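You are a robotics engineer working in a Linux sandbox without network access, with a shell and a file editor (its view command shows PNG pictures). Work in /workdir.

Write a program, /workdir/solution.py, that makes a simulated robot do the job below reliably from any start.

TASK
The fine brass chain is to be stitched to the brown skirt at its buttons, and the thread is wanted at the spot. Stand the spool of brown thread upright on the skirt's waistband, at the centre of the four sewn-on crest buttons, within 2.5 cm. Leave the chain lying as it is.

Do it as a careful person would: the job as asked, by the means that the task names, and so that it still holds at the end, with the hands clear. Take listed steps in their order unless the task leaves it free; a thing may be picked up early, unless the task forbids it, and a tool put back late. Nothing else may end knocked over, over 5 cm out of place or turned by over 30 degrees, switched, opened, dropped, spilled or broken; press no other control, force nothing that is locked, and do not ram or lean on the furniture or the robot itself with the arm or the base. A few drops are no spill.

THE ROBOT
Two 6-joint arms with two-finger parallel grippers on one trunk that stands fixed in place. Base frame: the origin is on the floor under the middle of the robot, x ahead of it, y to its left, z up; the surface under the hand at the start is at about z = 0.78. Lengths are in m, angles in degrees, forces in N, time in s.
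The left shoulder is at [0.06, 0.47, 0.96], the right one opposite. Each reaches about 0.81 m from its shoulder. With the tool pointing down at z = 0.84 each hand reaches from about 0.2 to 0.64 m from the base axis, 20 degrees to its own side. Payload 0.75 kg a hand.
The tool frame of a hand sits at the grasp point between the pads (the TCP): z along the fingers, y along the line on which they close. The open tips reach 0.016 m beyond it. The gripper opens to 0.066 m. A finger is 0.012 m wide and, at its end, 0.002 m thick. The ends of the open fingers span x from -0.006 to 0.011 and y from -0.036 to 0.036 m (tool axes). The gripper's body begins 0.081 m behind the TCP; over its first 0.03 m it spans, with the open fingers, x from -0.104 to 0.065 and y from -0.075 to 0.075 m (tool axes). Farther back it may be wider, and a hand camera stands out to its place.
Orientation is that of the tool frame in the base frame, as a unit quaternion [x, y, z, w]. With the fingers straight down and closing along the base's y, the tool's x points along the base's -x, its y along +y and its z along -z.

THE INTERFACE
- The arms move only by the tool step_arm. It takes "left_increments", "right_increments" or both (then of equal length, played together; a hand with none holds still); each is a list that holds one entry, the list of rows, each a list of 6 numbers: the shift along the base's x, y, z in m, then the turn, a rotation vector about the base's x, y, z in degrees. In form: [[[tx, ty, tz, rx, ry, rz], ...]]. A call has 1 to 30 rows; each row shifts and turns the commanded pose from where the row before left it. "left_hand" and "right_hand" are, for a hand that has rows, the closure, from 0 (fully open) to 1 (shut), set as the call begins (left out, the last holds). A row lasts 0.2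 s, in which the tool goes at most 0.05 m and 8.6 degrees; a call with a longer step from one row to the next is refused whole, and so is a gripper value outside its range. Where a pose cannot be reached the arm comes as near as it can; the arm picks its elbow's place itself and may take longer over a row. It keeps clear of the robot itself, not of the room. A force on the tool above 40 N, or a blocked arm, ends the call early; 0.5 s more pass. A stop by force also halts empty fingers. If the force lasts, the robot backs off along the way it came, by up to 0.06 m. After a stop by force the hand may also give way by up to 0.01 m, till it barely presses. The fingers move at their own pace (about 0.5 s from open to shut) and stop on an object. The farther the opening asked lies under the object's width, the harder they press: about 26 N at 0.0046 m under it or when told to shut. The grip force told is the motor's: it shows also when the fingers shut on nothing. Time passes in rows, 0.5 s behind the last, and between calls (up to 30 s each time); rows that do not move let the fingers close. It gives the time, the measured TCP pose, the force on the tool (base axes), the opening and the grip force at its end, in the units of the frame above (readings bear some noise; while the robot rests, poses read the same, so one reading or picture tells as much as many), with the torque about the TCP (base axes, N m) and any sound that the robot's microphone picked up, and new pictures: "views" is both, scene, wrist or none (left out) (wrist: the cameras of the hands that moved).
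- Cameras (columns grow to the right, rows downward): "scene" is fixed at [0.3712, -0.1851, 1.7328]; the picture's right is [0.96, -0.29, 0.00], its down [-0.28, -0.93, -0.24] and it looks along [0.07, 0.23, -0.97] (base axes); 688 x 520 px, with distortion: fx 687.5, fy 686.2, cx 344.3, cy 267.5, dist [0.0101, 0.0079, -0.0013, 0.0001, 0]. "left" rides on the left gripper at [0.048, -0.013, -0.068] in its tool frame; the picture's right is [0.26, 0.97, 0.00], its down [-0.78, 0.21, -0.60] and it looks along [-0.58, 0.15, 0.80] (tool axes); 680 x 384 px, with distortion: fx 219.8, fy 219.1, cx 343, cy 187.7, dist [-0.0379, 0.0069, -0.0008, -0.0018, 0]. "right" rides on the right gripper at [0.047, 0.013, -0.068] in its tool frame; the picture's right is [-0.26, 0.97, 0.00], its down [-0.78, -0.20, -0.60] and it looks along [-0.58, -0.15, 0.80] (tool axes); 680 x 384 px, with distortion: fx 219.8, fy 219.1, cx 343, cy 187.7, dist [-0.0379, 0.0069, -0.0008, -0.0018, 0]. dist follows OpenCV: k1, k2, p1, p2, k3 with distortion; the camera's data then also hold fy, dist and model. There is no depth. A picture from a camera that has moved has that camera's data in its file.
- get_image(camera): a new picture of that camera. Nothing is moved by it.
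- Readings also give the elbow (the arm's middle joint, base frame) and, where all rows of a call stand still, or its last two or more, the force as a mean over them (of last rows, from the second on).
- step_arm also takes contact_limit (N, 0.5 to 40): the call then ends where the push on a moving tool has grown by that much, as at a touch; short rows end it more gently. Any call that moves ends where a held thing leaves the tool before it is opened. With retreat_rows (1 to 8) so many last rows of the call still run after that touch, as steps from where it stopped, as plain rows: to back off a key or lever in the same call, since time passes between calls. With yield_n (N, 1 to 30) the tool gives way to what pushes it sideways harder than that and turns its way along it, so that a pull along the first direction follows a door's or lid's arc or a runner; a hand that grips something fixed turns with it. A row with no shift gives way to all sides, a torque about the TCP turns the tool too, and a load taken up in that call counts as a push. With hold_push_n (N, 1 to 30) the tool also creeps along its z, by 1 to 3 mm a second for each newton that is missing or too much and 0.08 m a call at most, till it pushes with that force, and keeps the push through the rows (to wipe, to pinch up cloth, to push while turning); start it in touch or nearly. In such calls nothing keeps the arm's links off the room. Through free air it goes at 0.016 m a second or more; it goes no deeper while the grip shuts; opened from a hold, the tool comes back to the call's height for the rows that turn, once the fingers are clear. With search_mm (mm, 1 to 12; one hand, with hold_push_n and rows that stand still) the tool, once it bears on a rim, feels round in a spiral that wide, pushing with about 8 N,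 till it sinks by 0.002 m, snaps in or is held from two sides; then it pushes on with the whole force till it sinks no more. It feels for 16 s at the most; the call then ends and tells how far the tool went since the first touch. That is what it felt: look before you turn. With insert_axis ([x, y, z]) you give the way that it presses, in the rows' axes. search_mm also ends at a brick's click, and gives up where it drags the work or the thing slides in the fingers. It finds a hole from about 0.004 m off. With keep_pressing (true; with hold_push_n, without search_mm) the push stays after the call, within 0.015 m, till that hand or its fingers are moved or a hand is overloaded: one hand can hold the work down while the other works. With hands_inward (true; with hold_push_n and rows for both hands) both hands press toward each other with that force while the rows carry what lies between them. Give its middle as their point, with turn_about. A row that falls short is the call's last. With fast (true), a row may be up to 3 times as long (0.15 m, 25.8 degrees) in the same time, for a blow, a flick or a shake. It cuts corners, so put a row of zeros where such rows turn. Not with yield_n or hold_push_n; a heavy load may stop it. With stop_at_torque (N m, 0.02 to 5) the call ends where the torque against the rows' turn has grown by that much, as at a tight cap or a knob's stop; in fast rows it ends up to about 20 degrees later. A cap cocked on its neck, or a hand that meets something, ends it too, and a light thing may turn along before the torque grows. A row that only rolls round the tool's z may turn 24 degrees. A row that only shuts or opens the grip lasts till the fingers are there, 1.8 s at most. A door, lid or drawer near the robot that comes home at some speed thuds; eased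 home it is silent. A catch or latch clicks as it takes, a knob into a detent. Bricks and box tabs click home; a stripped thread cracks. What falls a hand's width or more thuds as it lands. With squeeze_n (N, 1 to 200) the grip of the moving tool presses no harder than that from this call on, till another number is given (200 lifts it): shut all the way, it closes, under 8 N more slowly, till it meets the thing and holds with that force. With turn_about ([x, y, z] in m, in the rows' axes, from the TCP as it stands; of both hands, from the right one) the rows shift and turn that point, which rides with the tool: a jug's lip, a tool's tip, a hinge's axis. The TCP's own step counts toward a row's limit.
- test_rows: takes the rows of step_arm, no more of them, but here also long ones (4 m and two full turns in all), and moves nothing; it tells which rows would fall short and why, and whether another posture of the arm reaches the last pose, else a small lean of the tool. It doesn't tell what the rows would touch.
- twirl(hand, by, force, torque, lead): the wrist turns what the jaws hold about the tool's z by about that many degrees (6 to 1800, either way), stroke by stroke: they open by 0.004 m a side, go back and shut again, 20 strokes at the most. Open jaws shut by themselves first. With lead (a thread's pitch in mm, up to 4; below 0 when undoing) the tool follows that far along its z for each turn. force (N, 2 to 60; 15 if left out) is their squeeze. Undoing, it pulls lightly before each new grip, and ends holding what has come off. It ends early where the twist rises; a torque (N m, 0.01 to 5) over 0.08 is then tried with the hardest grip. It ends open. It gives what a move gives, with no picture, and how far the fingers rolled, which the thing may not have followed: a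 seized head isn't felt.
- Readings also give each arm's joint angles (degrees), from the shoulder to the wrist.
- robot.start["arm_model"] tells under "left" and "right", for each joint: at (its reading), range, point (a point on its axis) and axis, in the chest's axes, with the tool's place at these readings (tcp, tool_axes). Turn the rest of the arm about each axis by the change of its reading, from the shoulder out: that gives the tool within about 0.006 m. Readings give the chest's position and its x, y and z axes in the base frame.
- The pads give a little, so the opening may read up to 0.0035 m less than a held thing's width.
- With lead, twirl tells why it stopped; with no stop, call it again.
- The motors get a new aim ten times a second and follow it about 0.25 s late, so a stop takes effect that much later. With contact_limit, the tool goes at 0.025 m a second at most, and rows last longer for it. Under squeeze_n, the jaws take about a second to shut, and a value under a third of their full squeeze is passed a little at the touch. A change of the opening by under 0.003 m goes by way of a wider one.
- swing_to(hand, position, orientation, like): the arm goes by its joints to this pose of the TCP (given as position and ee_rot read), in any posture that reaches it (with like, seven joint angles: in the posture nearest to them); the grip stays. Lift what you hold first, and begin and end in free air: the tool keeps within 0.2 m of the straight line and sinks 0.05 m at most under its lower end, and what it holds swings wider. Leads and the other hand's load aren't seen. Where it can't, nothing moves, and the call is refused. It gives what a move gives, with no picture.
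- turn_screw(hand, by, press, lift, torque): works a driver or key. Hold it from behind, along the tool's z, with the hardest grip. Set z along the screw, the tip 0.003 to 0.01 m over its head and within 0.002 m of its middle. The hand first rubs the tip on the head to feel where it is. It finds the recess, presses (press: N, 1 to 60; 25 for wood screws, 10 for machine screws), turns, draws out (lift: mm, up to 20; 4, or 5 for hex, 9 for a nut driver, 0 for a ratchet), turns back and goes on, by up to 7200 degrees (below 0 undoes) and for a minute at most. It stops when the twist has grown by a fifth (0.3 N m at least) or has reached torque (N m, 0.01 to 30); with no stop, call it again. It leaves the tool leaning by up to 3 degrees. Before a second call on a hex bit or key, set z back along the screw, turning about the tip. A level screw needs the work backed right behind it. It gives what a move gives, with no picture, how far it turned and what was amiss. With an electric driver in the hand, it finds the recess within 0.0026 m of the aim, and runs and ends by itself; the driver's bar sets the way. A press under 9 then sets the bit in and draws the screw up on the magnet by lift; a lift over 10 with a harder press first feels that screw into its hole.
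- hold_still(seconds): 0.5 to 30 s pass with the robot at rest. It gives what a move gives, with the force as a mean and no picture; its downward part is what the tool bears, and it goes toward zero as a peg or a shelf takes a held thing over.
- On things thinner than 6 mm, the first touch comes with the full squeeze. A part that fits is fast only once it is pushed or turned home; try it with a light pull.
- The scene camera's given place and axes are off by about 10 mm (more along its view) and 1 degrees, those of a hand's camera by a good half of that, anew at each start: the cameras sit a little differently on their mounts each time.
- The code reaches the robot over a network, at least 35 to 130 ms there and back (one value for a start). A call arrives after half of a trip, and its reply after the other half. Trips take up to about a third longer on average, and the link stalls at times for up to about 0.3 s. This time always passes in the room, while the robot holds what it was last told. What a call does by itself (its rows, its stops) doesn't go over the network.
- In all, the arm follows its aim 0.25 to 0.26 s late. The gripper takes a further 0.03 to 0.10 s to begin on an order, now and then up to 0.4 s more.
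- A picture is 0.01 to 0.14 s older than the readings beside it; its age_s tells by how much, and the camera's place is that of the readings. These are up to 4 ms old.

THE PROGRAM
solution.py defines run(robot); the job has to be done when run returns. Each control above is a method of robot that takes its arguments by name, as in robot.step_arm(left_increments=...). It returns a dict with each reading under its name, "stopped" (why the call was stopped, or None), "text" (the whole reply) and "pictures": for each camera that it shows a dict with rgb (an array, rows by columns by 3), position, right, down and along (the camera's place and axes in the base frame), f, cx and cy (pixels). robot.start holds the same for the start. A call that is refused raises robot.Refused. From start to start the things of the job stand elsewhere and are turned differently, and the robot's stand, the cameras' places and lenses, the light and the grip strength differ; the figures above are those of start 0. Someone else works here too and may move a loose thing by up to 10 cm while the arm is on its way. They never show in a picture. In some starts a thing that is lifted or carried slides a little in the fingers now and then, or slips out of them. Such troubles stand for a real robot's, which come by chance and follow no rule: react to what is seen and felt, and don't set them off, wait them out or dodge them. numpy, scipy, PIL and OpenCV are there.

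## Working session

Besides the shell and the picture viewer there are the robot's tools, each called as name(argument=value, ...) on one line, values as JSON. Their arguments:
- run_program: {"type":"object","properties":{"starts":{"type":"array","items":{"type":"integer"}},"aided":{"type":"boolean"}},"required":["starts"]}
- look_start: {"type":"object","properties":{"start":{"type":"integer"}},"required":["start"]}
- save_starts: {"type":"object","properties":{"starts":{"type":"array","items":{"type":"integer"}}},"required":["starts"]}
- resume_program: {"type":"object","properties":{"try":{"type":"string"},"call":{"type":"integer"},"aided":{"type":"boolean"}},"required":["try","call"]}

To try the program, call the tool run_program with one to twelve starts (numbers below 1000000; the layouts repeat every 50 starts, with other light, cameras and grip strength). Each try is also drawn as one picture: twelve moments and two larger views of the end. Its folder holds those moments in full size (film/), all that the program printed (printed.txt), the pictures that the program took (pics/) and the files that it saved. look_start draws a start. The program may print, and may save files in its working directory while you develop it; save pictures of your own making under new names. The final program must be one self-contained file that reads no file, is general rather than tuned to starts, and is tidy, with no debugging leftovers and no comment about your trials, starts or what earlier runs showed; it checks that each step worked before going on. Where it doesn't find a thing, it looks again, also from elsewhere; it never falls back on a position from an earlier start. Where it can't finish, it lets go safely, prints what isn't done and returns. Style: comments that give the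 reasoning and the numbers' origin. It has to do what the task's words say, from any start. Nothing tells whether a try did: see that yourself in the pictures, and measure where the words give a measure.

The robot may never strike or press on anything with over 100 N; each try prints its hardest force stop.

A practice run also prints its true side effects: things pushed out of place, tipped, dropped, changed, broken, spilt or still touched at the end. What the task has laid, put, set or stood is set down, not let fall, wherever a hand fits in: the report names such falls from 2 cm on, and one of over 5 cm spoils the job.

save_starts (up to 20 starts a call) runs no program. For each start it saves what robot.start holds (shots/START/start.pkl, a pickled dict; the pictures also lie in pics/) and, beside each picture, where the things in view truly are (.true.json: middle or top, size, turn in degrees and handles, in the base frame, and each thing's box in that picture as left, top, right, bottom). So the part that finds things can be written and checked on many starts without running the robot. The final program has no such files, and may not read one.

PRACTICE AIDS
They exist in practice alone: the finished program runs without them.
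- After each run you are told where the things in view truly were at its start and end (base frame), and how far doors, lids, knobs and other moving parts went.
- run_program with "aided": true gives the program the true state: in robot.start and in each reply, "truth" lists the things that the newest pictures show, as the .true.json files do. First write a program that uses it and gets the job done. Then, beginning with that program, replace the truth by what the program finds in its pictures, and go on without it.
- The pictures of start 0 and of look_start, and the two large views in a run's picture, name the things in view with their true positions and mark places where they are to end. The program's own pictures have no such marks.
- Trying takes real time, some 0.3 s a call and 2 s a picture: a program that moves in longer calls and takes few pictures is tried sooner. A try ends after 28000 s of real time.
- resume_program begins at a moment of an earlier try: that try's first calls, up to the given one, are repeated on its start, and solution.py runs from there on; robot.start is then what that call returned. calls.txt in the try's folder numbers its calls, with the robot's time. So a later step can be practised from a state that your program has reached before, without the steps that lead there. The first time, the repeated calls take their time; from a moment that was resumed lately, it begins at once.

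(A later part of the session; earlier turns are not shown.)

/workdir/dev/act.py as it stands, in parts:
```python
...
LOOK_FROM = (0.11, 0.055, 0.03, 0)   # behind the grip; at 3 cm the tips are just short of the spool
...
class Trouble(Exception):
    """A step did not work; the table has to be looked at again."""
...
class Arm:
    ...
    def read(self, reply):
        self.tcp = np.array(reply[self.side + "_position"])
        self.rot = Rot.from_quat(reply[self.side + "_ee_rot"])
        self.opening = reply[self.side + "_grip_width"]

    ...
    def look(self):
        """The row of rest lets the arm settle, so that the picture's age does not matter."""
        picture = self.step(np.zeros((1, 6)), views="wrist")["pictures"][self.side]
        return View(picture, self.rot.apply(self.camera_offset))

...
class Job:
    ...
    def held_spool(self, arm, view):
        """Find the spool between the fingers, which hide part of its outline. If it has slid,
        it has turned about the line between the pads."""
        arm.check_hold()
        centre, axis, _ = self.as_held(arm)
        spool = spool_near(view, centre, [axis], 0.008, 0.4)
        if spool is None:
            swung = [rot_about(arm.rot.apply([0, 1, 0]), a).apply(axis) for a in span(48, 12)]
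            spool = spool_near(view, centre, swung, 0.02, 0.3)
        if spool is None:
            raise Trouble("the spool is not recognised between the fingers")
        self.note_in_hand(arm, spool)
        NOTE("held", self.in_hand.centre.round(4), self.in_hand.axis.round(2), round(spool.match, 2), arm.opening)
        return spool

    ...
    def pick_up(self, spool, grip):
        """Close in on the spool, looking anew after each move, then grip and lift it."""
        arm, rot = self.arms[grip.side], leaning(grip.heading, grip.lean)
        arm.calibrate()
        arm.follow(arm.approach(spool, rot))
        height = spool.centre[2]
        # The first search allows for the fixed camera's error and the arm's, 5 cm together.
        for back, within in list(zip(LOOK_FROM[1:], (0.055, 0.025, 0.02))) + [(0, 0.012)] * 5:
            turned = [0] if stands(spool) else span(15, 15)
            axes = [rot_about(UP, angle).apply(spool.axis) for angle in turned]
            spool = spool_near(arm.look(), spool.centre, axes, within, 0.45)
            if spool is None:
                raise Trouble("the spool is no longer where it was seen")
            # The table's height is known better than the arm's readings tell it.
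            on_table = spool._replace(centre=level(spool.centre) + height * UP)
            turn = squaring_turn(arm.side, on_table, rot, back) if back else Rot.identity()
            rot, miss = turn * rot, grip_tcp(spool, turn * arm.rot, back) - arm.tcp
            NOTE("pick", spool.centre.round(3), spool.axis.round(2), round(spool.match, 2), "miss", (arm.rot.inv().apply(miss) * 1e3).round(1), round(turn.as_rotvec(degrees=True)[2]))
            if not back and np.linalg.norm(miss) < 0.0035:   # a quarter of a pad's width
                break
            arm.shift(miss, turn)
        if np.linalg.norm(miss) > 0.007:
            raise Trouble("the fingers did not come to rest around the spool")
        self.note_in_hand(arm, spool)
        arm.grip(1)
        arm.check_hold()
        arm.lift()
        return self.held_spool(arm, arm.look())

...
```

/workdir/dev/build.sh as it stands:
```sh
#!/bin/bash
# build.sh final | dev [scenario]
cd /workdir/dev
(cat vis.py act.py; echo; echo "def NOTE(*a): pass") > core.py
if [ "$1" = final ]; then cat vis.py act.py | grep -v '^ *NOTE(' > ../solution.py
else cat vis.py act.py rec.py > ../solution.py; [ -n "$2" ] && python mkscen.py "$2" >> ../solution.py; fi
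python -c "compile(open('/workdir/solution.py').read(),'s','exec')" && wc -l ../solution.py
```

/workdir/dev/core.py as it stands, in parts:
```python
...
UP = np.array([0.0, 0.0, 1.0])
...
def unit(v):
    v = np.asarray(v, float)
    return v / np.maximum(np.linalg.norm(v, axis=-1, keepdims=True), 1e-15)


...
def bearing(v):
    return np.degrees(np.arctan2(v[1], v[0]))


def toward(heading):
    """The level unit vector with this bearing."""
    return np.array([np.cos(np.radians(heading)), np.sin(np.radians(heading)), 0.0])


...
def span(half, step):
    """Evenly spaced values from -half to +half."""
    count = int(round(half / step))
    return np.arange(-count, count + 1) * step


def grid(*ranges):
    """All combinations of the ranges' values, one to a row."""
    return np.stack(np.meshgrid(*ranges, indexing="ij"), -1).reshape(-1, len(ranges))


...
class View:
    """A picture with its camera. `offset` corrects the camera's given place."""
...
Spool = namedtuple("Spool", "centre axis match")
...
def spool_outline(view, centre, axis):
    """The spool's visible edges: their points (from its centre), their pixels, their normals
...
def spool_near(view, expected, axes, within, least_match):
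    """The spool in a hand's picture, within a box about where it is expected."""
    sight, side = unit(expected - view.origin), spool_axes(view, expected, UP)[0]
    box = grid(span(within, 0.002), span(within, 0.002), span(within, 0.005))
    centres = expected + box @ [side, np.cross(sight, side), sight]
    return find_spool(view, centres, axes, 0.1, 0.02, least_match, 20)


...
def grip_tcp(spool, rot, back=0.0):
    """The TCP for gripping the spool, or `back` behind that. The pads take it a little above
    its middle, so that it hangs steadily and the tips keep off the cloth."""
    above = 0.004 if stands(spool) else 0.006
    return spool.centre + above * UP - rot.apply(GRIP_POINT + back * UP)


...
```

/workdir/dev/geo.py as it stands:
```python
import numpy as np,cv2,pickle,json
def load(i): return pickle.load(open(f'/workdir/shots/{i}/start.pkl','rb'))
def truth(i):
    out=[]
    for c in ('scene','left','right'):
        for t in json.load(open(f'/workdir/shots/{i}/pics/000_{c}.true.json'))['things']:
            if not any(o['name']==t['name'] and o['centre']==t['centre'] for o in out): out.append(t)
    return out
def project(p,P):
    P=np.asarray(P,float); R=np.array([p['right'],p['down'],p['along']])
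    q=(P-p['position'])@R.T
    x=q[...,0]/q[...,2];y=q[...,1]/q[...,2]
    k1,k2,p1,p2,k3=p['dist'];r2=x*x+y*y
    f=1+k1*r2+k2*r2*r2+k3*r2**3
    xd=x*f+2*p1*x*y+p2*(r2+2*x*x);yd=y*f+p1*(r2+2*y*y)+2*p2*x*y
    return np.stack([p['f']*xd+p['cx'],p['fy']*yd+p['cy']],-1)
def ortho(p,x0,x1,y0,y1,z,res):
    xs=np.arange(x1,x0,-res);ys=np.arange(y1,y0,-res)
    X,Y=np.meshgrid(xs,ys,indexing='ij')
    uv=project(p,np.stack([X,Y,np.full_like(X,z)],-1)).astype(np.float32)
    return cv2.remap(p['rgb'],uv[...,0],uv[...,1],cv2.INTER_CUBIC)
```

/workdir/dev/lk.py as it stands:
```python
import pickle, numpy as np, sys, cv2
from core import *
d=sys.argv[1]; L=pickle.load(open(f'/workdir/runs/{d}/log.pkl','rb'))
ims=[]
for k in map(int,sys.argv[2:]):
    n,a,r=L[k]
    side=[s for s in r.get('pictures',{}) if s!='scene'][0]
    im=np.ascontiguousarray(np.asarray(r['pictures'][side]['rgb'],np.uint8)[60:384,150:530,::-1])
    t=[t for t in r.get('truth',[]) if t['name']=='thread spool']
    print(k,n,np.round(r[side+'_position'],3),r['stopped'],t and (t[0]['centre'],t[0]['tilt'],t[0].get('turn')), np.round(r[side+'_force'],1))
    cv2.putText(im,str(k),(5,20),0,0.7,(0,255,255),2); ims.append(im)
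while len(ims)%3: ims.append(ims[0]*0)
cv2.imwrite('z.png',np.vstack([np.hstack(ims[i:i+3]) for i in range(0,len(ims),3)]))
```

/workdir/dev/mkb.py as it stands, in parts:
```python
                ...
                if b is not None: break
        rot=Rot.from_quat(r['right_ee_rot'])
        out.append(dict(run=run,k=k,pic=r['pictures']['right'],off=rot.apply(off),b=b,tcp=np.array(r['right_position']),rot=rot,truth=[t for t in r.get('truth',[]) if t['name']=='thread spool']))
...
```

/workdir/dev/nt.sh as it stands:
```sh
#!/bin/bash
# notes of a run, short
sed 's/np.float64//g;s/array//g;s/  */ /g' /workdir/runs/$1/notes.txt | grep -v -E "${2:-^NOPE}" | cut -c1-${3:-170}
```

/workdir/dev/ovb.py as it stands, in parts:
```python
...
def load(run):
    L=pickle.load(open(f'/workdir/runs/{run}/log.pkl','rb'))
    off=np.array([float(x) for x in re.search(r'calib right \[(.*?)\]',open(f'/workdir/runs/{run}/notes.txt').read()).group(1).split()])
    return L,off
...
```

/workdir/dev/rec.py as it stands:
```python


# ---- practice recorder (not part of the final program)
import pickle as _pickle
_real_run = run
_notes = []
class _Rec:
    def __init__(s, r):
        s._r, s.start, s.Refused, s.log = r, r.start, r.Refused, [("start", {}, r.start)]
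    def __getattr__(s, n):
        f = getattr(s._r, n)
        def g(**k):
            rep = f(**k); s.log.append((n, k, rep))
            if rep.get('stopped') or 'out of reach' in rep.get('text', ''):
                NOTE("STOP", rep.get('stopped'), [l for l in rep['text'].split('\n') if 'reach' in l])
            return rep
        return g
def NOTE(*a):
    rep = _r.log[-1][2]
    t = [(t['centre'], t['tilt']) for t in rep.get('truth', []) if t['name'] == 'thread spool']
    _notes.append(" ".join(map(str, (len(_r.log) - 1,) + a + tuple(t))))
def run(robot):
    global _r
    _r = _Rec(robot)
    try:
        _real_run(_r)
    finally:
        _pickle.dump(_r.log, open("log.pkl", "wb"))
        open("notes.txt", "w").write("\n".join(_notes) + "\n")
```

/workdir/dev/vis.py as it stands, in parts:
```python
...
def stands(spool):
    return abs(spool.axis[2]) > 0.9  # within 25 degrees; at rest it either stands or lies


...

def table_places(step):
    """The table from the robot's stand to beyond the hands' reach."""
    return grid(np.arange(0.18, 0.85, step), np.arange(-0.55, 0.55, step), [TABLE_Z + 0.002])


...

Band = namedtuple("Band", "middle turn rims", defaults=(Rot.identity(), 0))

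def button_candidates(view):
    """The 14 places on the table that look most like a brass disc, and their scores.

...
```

```bash
cd /workdir/dev; ./nt.sh 038_start32 " table | leg " 190 | tail -n +7
```

```text
18 held [ 0.0066 -0.0009 0.0077] [-0.77 0.1 -0.63] 0.66 0.0224 ([0.411, -0.04, 0.834], 2)
25 SCENARIO READY ([0.659, -0.096, 0.798], 90)
31 survey [ 0.647 -0.092 0.796] [-0.88 0.48 0.01] 0.99 [ 0.63 -0.104 0.788] [0.008 0.001 0. ] 0.0215 [[0.36, 0.1], [0.36, -0.1]] ([0.659, -0.096, 0.798], 90)
32 grip right 29 45 ([0.659, -0.096, 0.798], 90)
34 pick [ 0.63 -0.084 0.764] [-0.95 0.31 -0.03] 0.69 miss [24.2 6.9 80.2] 11 ([0.659, -0.096, 0.798], 90)
36 pick [ 0.631 -0.075 0.766] [-0.95 0.31 -0.07] 0.77 miss [-16.7 1.8 27.6] -1 ([0.659, -0.096, 0.798], 90)
38 pick [ 0.638 -0.068 0.761] [-0.95 0.3 -0.06] 0.47 miss [-3.3 -5.4 39.8] 0 ([0.659, -0.096, 0.798], 90)
39 STOP None ['right hand out of reach, approached as far as the arm can: row 3 (row 3: joint 2 at its end (1 is at the shoulder); short by 0.005 m and 0.0 degrees)'] ([0.659, -0.096, 0.798]
46 survey [ 0.646 -0.092 0.796] [-0.88 0.48 0.02] 0.94 [ 0.63 -0.104 0.788] [0.008 0.001 0. ] 0.0208 [[0.36, 0.1], [0.36, -0.1]] ([0.658, -0.095, 0.797], 90)
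47 grip right 10 45 ([0.658, -0.095, 0.797], 90)
49 pick [ 0.636 -0.074 0.774] [-0.91 0.4 -0.1 ] 0.81 miss [18.3 -0.2 78.4] 23 ([0.658, -0.095, 0.797], 90)
51 pick [ 0.633 -0.073 0.77 ] [-0.92 0.37 -0.1 ] 0.64 miss [-4. 2.4 26. ] 2 ([0.658, -0.095, 0.797], 90)
53 pick [ 0.635 -0.073 0.771] [-0.93 0.34 -0.1 ] 0.64 miss [-2.9 0.4 31. ] 0 ([0.658, -0.095, 0.797], 90)
55 pick [ 0.639 -0.069 0.773] [-0.91 0.41 -0.11] 0.54 miss [-5.6 -2.6 1.5] 0 ([0.658, -0.095, 0.797], 90)
57 pick [ 0.64 -0.071 0.774] [-0.93 0.36 -0.1 ] 0.54 miss [ 0.9 -2.1 -1.6] 0 ([0.658, -0.095, 0.797], 90)
61 held [0.0104 0.0006 0.0064] [0.08 1. 0.03] 0.72 0.0428 ([0.648, -0.094, 0.826], 92)
77 down -4.9 14 10 ([0.357, -0.102, 0.796], 98)
87 survey [ 0.344 -0.096 0.797] [-0.67 0.71 0.24] 0.87 [ 0.63 -0.104 0.788] [0.008 0.001 0. ] 0.2857 [[0.36, 0.1], [0.36, -0.06]] ([0.358, -0.101, 0.794], 90)
88 grip right 81 45 ([0.358, -0.101, 0.794], 90)
94 survey [ 0.344 -0.096 0.797] [-0.67 0.7 0.24] 0.87 [ 0.63 -0.104 0.788] [0.008 0.001 0. ] 0.2857 [[0.36, 0.1], [0.36, -0.06]] ([0.358, -0.101, 0.794], 90)
95 grip right -99 45 ([0.358, -0.101, 0.794], 90)
97 pick [ 0.402 -0.106 0.827] [-0.7 0.65 0.3 ] 0.69 miss [-46.7 29.5 74.2] 4 ([0.358, -0.101, 0.794], 90)
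99 pick [ 0.405 -0.115 0.807] [-0.68 0.65 0.35] 0.74 miss [-6.4 3.4 32.6] -1 ([0.358, -0.101, 0.794], 90)
101 pick [ 0.397 -0.119 0.794] [-0.47 0.78 0.41] 0.67 miss [15.6 -8.6 41.7] 0 ([0.358, -0.101, 0.794], 90)
103 pick [ 0.396 -0.112 0.793] [-0.66 0.64 0.4 ] 0.53 miss [12.3 2.5 5.2] 0 ([0.358, -0.101, 0.794], 90)
105 pick [ 0.394 -0.114 0.798] [-0.45 0.8 0.39] 0.56 miss [ 6.3 -1.7 0.2] 0 ([0.358, -0.101, 0.794], 90)
107 pick [ 0.394 -0.115 0.798] [-0.45 0.8 0.39] 0.58 miss [ 5.1 -2.2 0.6] 0 ([0.358, -0.101, 0.794], 90)
109 pick [ 0.398 -0.112 0.799] [-0.63 0.67 0.39] 0.58 miss [4.1 1.9 0.7] 0 ([0.358, -0.101, 0.794], 90)
110 STOP stopped in row 1 (right hand): the force on the tool passed its limit at 40 N (the readings are from after the stop); the commanded pose is now the measured one [] ([0.358, -0.101, 
116 survey [ 0.344 -0.096 0.797] [-0.68 0.71 0.2 ] 0.8 [ 0.63 -0.104 0.788] [0.008 0.001 0. ] 0.2854 [[0.36, 0.1], [0.36, -0.06]] ([0.358, -0.101, 0.794], 90)
117 grip left 17 45 ([0.358, -0.101, 0.794], 90)
118 calib left [-0.0045 0.001 0.0033] 1.0 ([0.358, -0.101, 0.794], 90)
120 pick [ 0.351 -0.106 0.792] [-0.71 0.7 0.05] 0.98 miss [ 1.3 -1.5 73. ] 1 ([0.358, -0.101, 0.794], 90)
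122 pick [ 0.352 -0.106 0.793] [-0.71 0.71 0.02] 0.98 miss [-9.8 0.3 24.4] 0 ([0.358, -0.101, 0.794], 90)
124 pick [ 0.352 -0.106 0.793] [-0.71 0.71 0.02] 0.94 miss [-0.3 1.2 29.9] 0 ([0.358, -0.101, 0.794], 90)
126 pick [ 0.352 -0.105 0.793] [-0.71 0.71 0.01] 0.89 miss [-0.7 -0. -0.5] 0 ([0.358, -0.101, 0.794], 90)
130 held [0.0081 0.0005 0.0081] [ 0.71 -0. -0.7 ] 0.71 0.0156 ([0.356, -0.097, 0.823], 92)
131 held [0.0083 0.0006 0.0084] [ 0.71 -0. -0.7 ] 0.68 0.0156 ([0.356, -0.098, 0.824], 92)
131 hole False 90.0 ([0.356, -0.098, 0.824], 92)
140 down 0.1 12 7 ([0.363, 0.1, 0.794], 88)
151 survey [0.358 0.097 0.797] [0.63 0.78 0.02] 0.53 [ 0.63 -0.104 0.788] [0.008 0.001 0. ] 0.3379 [[0.36, 0.14], [0.36, -0.1]] ([0.362, 0.1, 0.794], 90)
152 grip left -78 45 ([0.362, 0.1, 0.794], 90)
155 pick [0.359 0.106 0.784] [0.79 0.61 0.02] 0.66 miss [20.6 10.2 65.2] -13 ([0.362, 0.1, 0.794], 90)
157 pick [0.36 0.104 0.787] [0.79 0.62 0.04] 0.68 miss [-4.3 3.9 21. ] 0 ([0.362, 0.1, 0.794], 90)
159 pick [0.36 0.104 0.788] [0.79 0.62 0.04] 0.64 miss [-0.7 -1. 31.8] 0 ([0.362, 0.1, 0.794], 90)
161 pick [0.36 0.103 0.789] [0.79 0.61 0.03] 0.76 miss [-0.7 -0.2 1.1] 0 ([0.362, 0.1, 0.794], 90)
165 held [ 0.0089 -0.0005 0.0078] [ 0.69 -0.02 -0.72] 0.68 0.0156 ([0.358, 0.105, 0.823], 93)
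166 held [0.0089 0. 0.0082] [ 0.68 -0.05 -0.73] 0.68 0.0156 ([0.358, 0.105, 0.823], 93)
166 hole True -90.0 ([0.358, 0.105, 0.823], 93)
176 down 2.0 15 9 ([0.371, 0.15, 0.803], 13)
187 survey [0.354 0.15 0.803] [ 0. -0. 1.] 0.8 [ 0.63 -0.104 0.788] [0.008 0.001 0. ] 0.3753 [[0.36, 0.06], [0.36, -0.1]] ([0.367, 0.146, 0.801], 0)
188 grip right 0 45 ([0.367, 0.146, 0.801], 0)
190 pick [0.353 0.154 0.777] [-0.11 0.13 0.99] 0.81 miss [19.9 4.3 78.9] 0 ([0.367, 0.146, 0.801], 0)
197 survey [0.333 0.091 0.801] [ 0. -0. 1.] 0.81 [ 0.63 -0.104 0.788] [0.008 0.001 0. ] 0.355 [[0.36, 0.14], [0.36, -0.1]] ([0.347, 0.087, 0.801], 0)
198 grip right 23 45 ([0.347, 0.087, 0.801], 0)
200 pick [0.318 0.087 0.77 ] [-0.09 0.1 0.99] 0.82 miss [29.5 13.3 77.9] 0 ([0.347, 0.087, 0.801], 0)
202 pick [0.309 0.099 0.78 ] [-0.07 0.1 0.99] 0.81 miss [-21.7 9.3 27.2] 0 ([0.347, 0.087, 0.801], 0)
204 pick [0.315 0.1 0.782] [-0.08 0.11 0.99] 0.81 miss [-3.3 -5.9 27.8] 0 ([0.347, 0.087, 0.801], 0)
206 pick [0.317 0.1 0.783] [-0.08 0.1 0.99] 0.77 miss [-1.6 -1.7 -1.1] 0 ([0.347, 0.087, 0.801], 0)
211 held [ 0.0063 -0.0018 0.0074] [-0.76 0.12 -0.64] 0.64 0.0226 ([0.34, 0.085, 0.835], 2)
217 held [ 0.007 -0.002 0.0063] [-0.75 0.11 -0.66] 0.64 0.0226 ([0.607, -0.141, 0.833], 1)
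217 buttons 3.33 [ 0.6187 -0.0801 0.7684] [-7.3 -1.2 9.4] ([0.607, -0.141, 0.833], 1)
217 place [ 42.5 32.6 -28.4] turn [0. 0. 0.] 1.4 ([0.607, -0.141, 0.833], 1)
219 held [ 0.0067 -0.002 0.0069] [-0.76 0.12 -0.64] 0.61 0.0226 ([0.651, -0.109, 0.835], 2)
219 buttons 2.5 [ 0.6275 -0.0906 0.7695] [-7.8 -0.9 8.5] ([0.651, -0.109, 0.835], 2)
219 place [ -1.3 0.1 -30.1] turn [0. 0. 0.] 1.3 ([0.651, -0.109, 0.835], 2)
221 held [ 0.0068 -0.0019 0.0076] [-0.77 0.12 -0.62] 0.7 0.0226 ([0.651, -0.109, 0.82], 2)
221 buttons 3.29 [ 0.6259 -0.0877 0.7694] [-7.9 -1.5 8.3] ([0.651, -0.109, 0.82], 2)
221 place [ -3. 0. -15.2] turn [0. 0. 0.] 3.1 ([0.651, -0.109, 0.82], 2)
227 down -0.6 7 1 ([0.652, -0.108, 0.804], 2)
239 survey [ 0.639 -0.105 0.803] [ 0.01 -0.01 1. ] 0.93 [ 0.63 -0.104 0.788] [0.008 0.001 0. ] 0.0095 [[0.36, 0.1], [0.36, -0.1]] ([0.651, -0.108, 0.805], 0)
```

View /workdir/runs/038_start32/film.png

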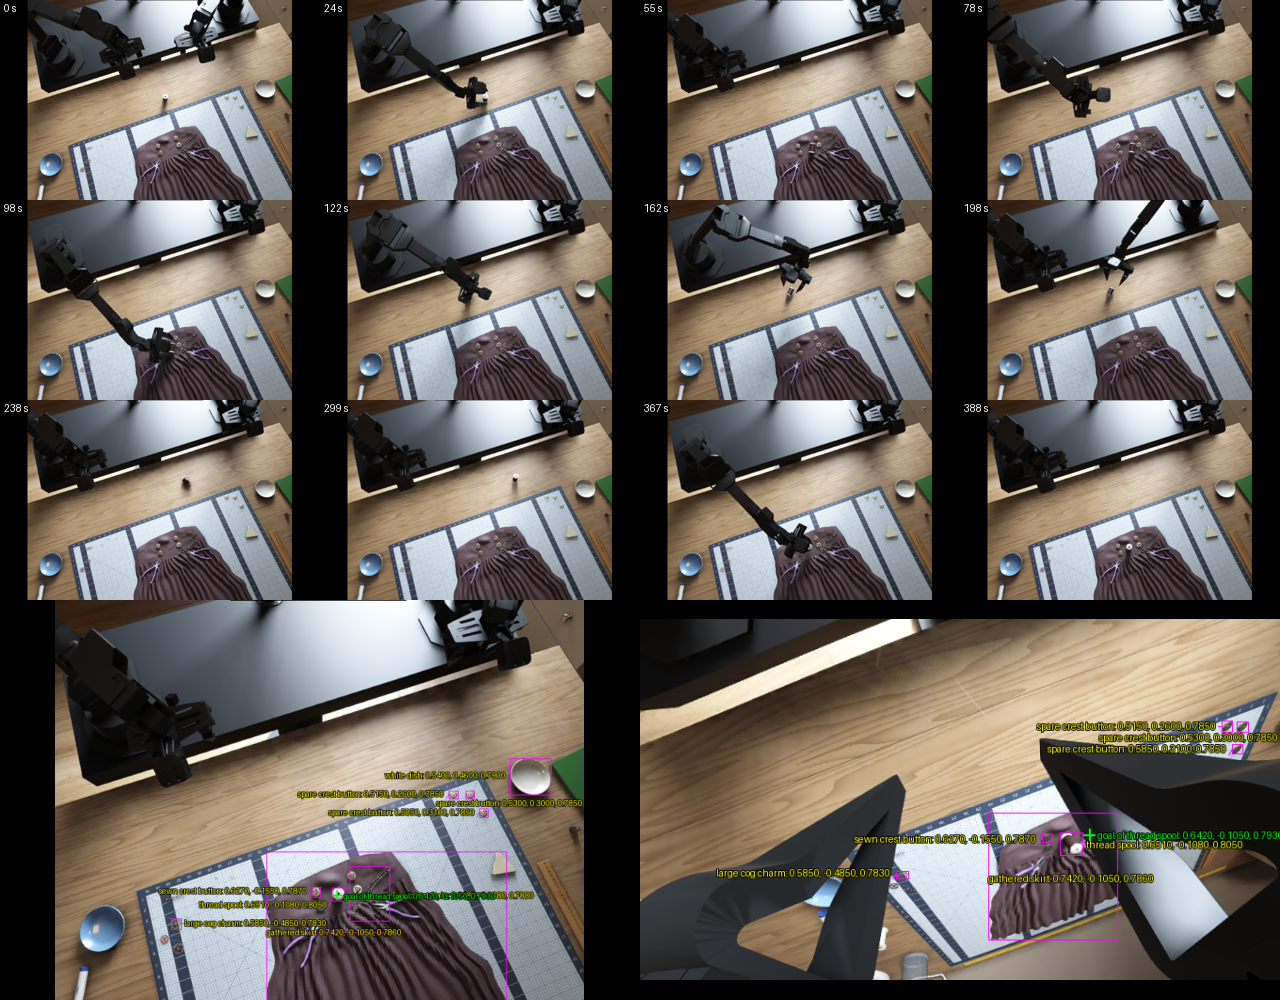

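```bash
cd /workdir/dev; python lk.py 038_start32 91 97 99 101 103 109; python - <<'E'
import pickle,numpy as np
L=pickle.load(open('/workdir/runs/038_start32/log.pkl','rb'))
for k in range(96,112):
    n,a,r=L[k]
    if 'right_position' in r: print(k,n,np.round(r['right_position'],3),np.round(r['right_force'],0),np.round(r['right_joint angles']))
E
```

```text
91 step_arm [ 0.398 -0.148  0.897] None ([0.358, -0.101, 0.794], 90, None) [3.4 1.7 5.3]
97 step_arm [ 0.293 -0.036  0.897] None ([0.358, -0.101, 0.794], 90, None) [1.1 4.1 4.8]
99 step_arm [ 0.368 -0.081  0.858] None ([0.358, -0.101, 0.794], 90, None) [ 7.5 22.4 -5.5]
101 step_arm [ 0.39  -0.097  0.846] None ([0.358, -0.101, 0.794], 90, None) [ 6.3 15.6 -2.1]
103 step_arm [ 0.398 -0.116  0.818] None ([0.358, -0.101, 0.794], 90, None) [2.3 6.5 2.1]
109 step_arm [ 0.398 -0.114  0.815] None ([0.358, -0.101, 0.794], 90, None) [ -6.7 -13.1  20.9]
96 step_arm [ 0.293 -0.036  0.898] [2. 5. 5.] [ 76.  49.   0.  55. -38. 102. 123.]
97 step_arm [ 0.293 -0.036  0.897] [1. 4. 5.] [ 76.  49.   0.  55. -38. 102. 123.]
98 step_arm [ 0.368 -0.08   0.858] [ 8. 23. -5.] [ 67.  48.   0.  66. -42.  89. 119.]
99 step_arm [ 0.368 -0.081  0.858] [ 8. 22. -6.] [ 67.  48.   0.  66. -42.  89. 119.]
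100 step_arm [ 0.39  -0.097  0.847] [ 7. 17. -2.] [ 64.  48.   0.  69. -43.  85. 119.]
101 step_arm [ 0.39  -0.097  0.846] [ 6. 16. -2.] [ 64.  48.   0.  69. -43.  85. 119.]
102 step_arm [ 0.398 -0.115  0.819] [1. 7. 2.] [ 63.  47.   0.  75. -44.  79. 123.]
103 step_arm [ 0.398 -0.116  0.818] [2. 6. 2.] [ 62.  47.   0.  76. -44.  79. 123.]
104 step_arm [ 0.398 -0.116  0.815] [-15. -24.  17.] [ 63.  48.   0.  75. -44.  79. 125.]
105 step_arm [ 0.398 -0.116  0.815] [-14. -24.  16.] [ 63.  48.   0.  75. -44.  79. 125.]
106 step_arm [ 0.398 -0.115  0.815] [-11. -19.  18.] [ 63.  48.   0.  75. -45.  79. 126.]
107 step_arm [ 0.398 -0.115  0.815] [ -9. -17.  18.] [ 63.  48.   0.  75. -45.  79. 126.]
108 step_arm [ 0.398 -0.114  0.815] [ -6. -14.  21.] [ 63.  48.   0.  75. -45.  79. 127.]
109 step_arm [ 0.398 -0.114  0.815] [ -7. -13.  21.] [ 63.  48.   0.  75. -45.  79. 127.]
110 step_arm [ 0.397 -0.114  0.814] [2. 8. 0.] [ 63.  48.   0.  75. -45.  80. 127.]
111 hold_still [ 0.397 -0.114  0.814] [2. 6. 1.] [ 63.  48.   0.  75. -45.  80. 127.]
```

View /workdir/dev/z.png

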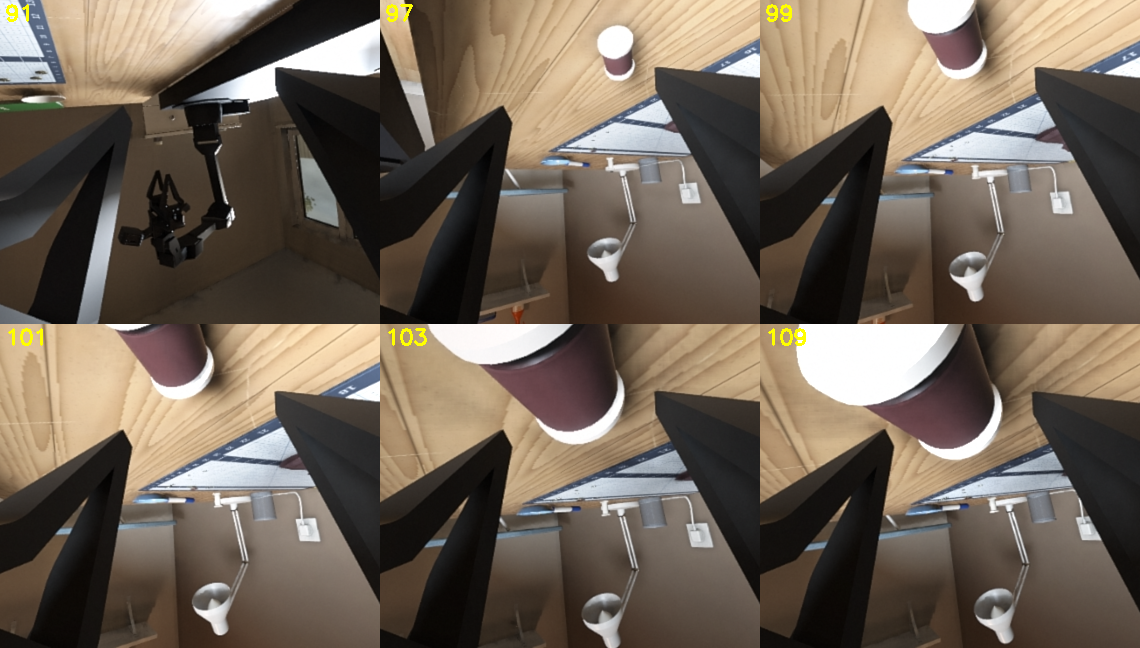

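```bash
cd /workdir/dev; cat > ly.py <<'E'
import pickle, numpy as np, re, sys, time
from core import *
def likely(sp):
    return [unit(toward(bearing(sp.axis)+a)+s*UP) for a,s in grid(span(15,15),span(0.2,0.2))]
d='038_start32'; L=pickle.load(open(f'/workdir/runs/{d}/log.pkl','rb'))
off=np.array([0.0015,-0.0028,0.0001])
for ks in ([91],[97,99,101,103,105]):
    sp=Spool(np.array([0.344,-0.096,0.797]),unit([-0.67,0.71,0.24]),1)
    for k,w in zip(ks,(0.055,0.025,0.02,0.012,0.012)):
        r=L[k][2]; rot=Rot.from_quat(r['right_ee_rot']); v=View(r['pictures']['right'],rot.apply(off))
        t=time.time(); s=spool_near(v,sp.centre,likely(sp),w,0.3)
        print(k,s and (s.centre.round(3),s.axis.round(2),round(s.match,2),(rot.inv().apply(grip_tcp(s,rot)-r['right_position'])*1e3).round()),round(time.time()-t,1))
        sp=s or sp
print([ (j['range']) for j in (L[0][2]['arm_model']['right']['joints'] if 'joints' in L[0][2]['arm_model']['right'] else [])] or L[0][2]['arm_model']['right'].keys())
E
python ly.py
```

```text
91 (array([ 0.305, -0.11 ,  0.859]), array([-0.83,  0.51, -0.2 ]), np.float64(0.49), array([-46.,  40.,  83.])) 5.2
97 (array([ 0.386, -0.091,  0.826]), array([-0.74,  0.66, -0.15]), np.float64(0.98), array([-30.,  31., 115.])) 5.3
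99 (array([ 0.38 , -0.092,  0.81 ]), array([-0.75,  0.64, -0.17]), np.float64(0.88), array([15.,  2., 36.])) 1.7
101 (array([ 0.375, -0.091,  0.806]), array([-0.76,  0.63, -0.17]), np.float64(0.76), array([31., -4.,  8.])) 1.5
103 (array([ 0.37 , -0.088,  0.802]), array([-0.77,  0.62, -0.16]), np.float64(0.72), array([ 30.,   2., -26.])) 1.3
105 (array([ 0.372, -0.089,  0.802]), array([-0.77,  0.62, -0.16]), np.float64(0.61), array([ 27.,   1., -27.])) 1.3
dict_keys(['at', 'range', 'point', 'axis', 'slides', 'tcp', 'tool_axes'])
```

```bash
cd /workdir/dev; cat >> ly.py <<'E'
r=L[91][2]; rot=Rot.from_quat(r['right_ee_rot']); v=View(r['pictures']['right'],rot.apply(off))
im=np.ascontiguousarray(np.asarray(r['pictures']['right']['rgb'],np.uint8)[...,::-1]); im=cv2.resize(im,None,fx=2,fy=2)
for c,a,col in (([0.305,-0.11,0.859],[-0.83,0.51,-0.2],(0,0,255)),([0.344,-0.096,0.797],[-0.7,0.7,0],(0,255,0)),([0.333,-0.128,0.763],[-0.79,0.61,0],(255,255,0))):
    for p in spool_outline(v,np.array(c),unit(a))[1]: cv2.circle(im,tuple((p*2).astype(int)),1,col,-1)
cv2.imwrite('z.png',im[:400,200:1100])
E
python ly.py | tail -1
```

```text
dict_keys(['at', 'range', 'point', 'axis', 'slides', 'tcp', 'tool_axes'])
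```

View /workdir/dev/z.png

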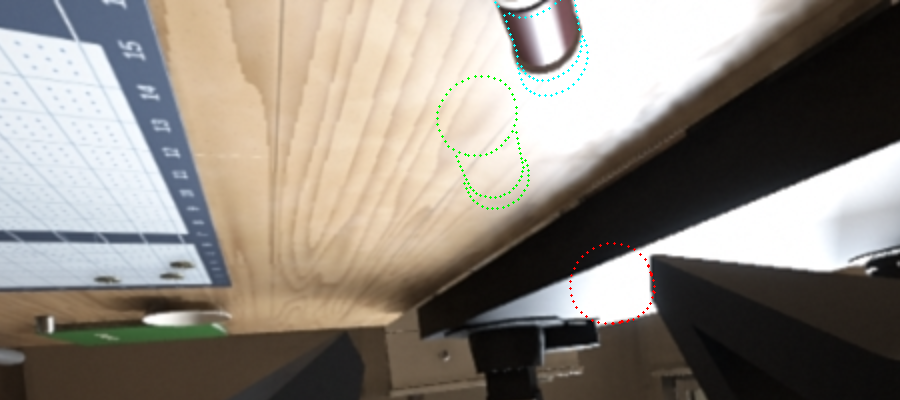

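```bash
cd /workdir/dev; python - <<'E'
import re,glob,numpy as np
S=[];Ly=[];later=[]
for f in sorted(glob.glob('/workdir/runs/*/notes.txt')):
    prev=''
    for l in open(f):
        m=re.match(r'\d+ pick \[(.*?)\] \[(.*?)\] ([\d.]+)',l)
        if m:
            ax=[float(x) for x in m.group(2).split()]; v=(float(m.group(3)),f[14:-10])
            if ' pick ' not in prev: (S if abs(ax[2])>0.8 else Ly).append(v)
            elif abs(ax[2])>0.8: later.append(v)
        prev=l
print(len(S),sorted(S)[:8]);print(len(Ly),sorted(Ly)[:12]);print(len(later),sorted(later)[:8])
E
```

```text
178 [(0.61, '013_start21'), (0.73, '031_start32'), (0.76, '017_start26'), (0.78, '009_start16'), (0.79, '006_start15'), (0.79, '008_start18'), (0.79, '031_start32'), (0.8, '005_start4')]
65 [(0.56, '036_start32'), (0.59, '036_start32'), (0.61, '035_start32'), (0.61, '036_start32'), (0.61, '037_start32'), (0.62, '035_start3'), (0.62, '036_start32'), (0.62, '037_start32'), (0.64, '029_start3'), (0.64, '037_start32'), (0.65, '008_start19'), (0.65, '008_start19')]
361 [(0.51, '006_start11'), (0.53, '018_start58'), (0.55, '025_start65'), (0.61, '027_start0'), (0.62, '006_start11'), (0.62, '009_start19'), (0.63, '013_start21'), (0.64, '031_start32')]
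```

```bash
cd /workdir/dev; python - <<'E'
s=open('act.py').read()
def rep(a,b):
    global s
    assert s.count(a)==1,(s.count(a),a)
    s=s.replace(a,b)
a=s.index('        # The first search allows for the fixed'); b=s.index('            if spool is None:\n                raise Trouble("the spool is no longer')
s=s[:a]+'''        # The first search allows for the fixed camera's error and the arm's, 5 cm together. In
        # so wide a box clutter can match half an outline; later the fingers hide part of it.
        searches = [(0.055, 0.55), (0.025, 0.45), (0.02, 0.45)] + [(0.012, 0.45)] * 5
        for back, search in itertools.zip_longest(LOOK_FROM[1:], searches, fillvalue=0):
            spool = spool_near(arm.look(), spool.centre, likely_axes(spool), *search)
'''+s[b:]
open('act.py','w').write(s)
s=open('vis.py').read()
rep('''def table_places(step):
''','''def likely_axes(spool):
    """Axes to try for a spool at rest. Lying, it is level, but shows its axis poorly from one
    end; so the tries spread about level, by the 11 to 15 degrees that the cameras may be off."""
    if stands(spool):
        return [spool.axis]
    return [unit(toward(bearing(spool.axis) + turn) + slope * UP)
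            for turn, slope in grid(span(15, 15), span(0.2, 0.2))]


def table_places(step):
''')
rep('''defaults=(Rot.identity(), 0))

def button''','''defaults=(Rot.identity(), 0))


def button''')
open('vis.py','w').write(s)
E
sed -n '/def pick_up/,/def righting_turn/p' act.py; python - <<'E'
import geo
for i in range(30):
    t=[t for t in geo.truth(i) if t['name']=='thread spool'][0]['centre']; print(i,t[:2],end='; ')
E
```

```text
    def pick_up(self, spool, grip):
        """Close in on the spool, looking anew after each move, then grip and lift it."""
        arm, rot = self.arms[grip.side], leaning(grip.heading, grip.lean)
        arm.calibrate()
        arm.follow(arm.approach(spool, rot))
        height = spool.centre[2]
        # The first search allows for the fixed camera's error and the arm's, 5 cm together. In
        # so wide a box clutter can match half an outline; later the fingers hide part of it.
        searches = [(0.055, 0.55), (0.025, 0.45), (0.02, 0.45)] + [(0.012, 0.45)] * 5
        for back, search in itertools.zip_longest(LOOK_FROM[1:], searches, fillvalue=0):
            spool = spool_near(arm.look(), spool.centre, likely_axes(spool), *search)
            if spool is None:
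                raise Trouble("the spool is no longer where it was seen")
            # The table's height is known better than the arm's readings tell it.
            on_table = spool._replace(centre=level(spool.centre) + height * UP)
            turn = squaring_turn(arm.side, on_table, rot, back) if back else Rot.identity()
            rot, miss = turn * rot, grip_tcp(spool, turn * arm.rot, back) - arm.tcp
            NOTE("pick", spool.centre.round(3), spool.axis.round(2), round(spool.match, 2), "miss", (arm.rot.inv().apply(miss) * 1e3).round(1), round(turn.as_rotvec(degrees=True)[2]))
            if not back and np.linalg.norm(miss) < 0.0035:   # a quarter of a pad's width
                break
            arm.shift(miss, turn)
        if np.linalg.norm(miss) > 0.007:
            raise Trouble("the fingers did not come to rest around the spool")
        self.note_in_hand(arm, spool)
        arm.grip(1)
        arm.check_hold()
        arm.lift()
        return self.held_spool(arm, arm.look())

    def righting_turn(self, arm, spool, up, tcp):
0 [0.42, 0.136]; 1 [0.443, -0.079]; 2 [0.338, -0.028]; 3 [0.339, 0.045]; 4 [0.452, -0.034]; 5 [0.44, -0.025]; 6 [0.311, -0.006]; 7 [0.392, 0.01]; 8 [0.409, -0.029]; 9 [0.37, 0.086]; 10 [0.302, -0.031]; 11 [0.313, -0.041]; 12 [0.394, 0.069]; 13 [0.37, -0.001]; 14 [0.369, -0.008]; 15 [0.361, 0.031]; 16 [0.329, 0.021]; 17 [0.343, -0.039]; 18 [0.323, 0.019]; 19 [0.411, 0.031]; 20 [0.333, -0.03]; 21 [0.427, 0.052]; 22 [0.34, 0.065]; 23 [0.395, 0.002]; 24 [0.405, 0.148]; 25 [0.395, 0.068]; 26 [0.406, -0.037]; 27 [0.364, 0.068]; 28 [0.404, -0.004]; 29 [0.397, 0.038]; 
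```

```bash
cd /workdir/dev; ./build.sh dev "{0:(0.61,-0.1,999,80),(0.416,-0.04):(0.59,-0.1,999,80),5:(0.5,-0.12,999,-75),11:(0.42,-0.05,999,75),21:(0.62,-0.12,999,-80)}"
```

```text
1235 ../solution.py
```

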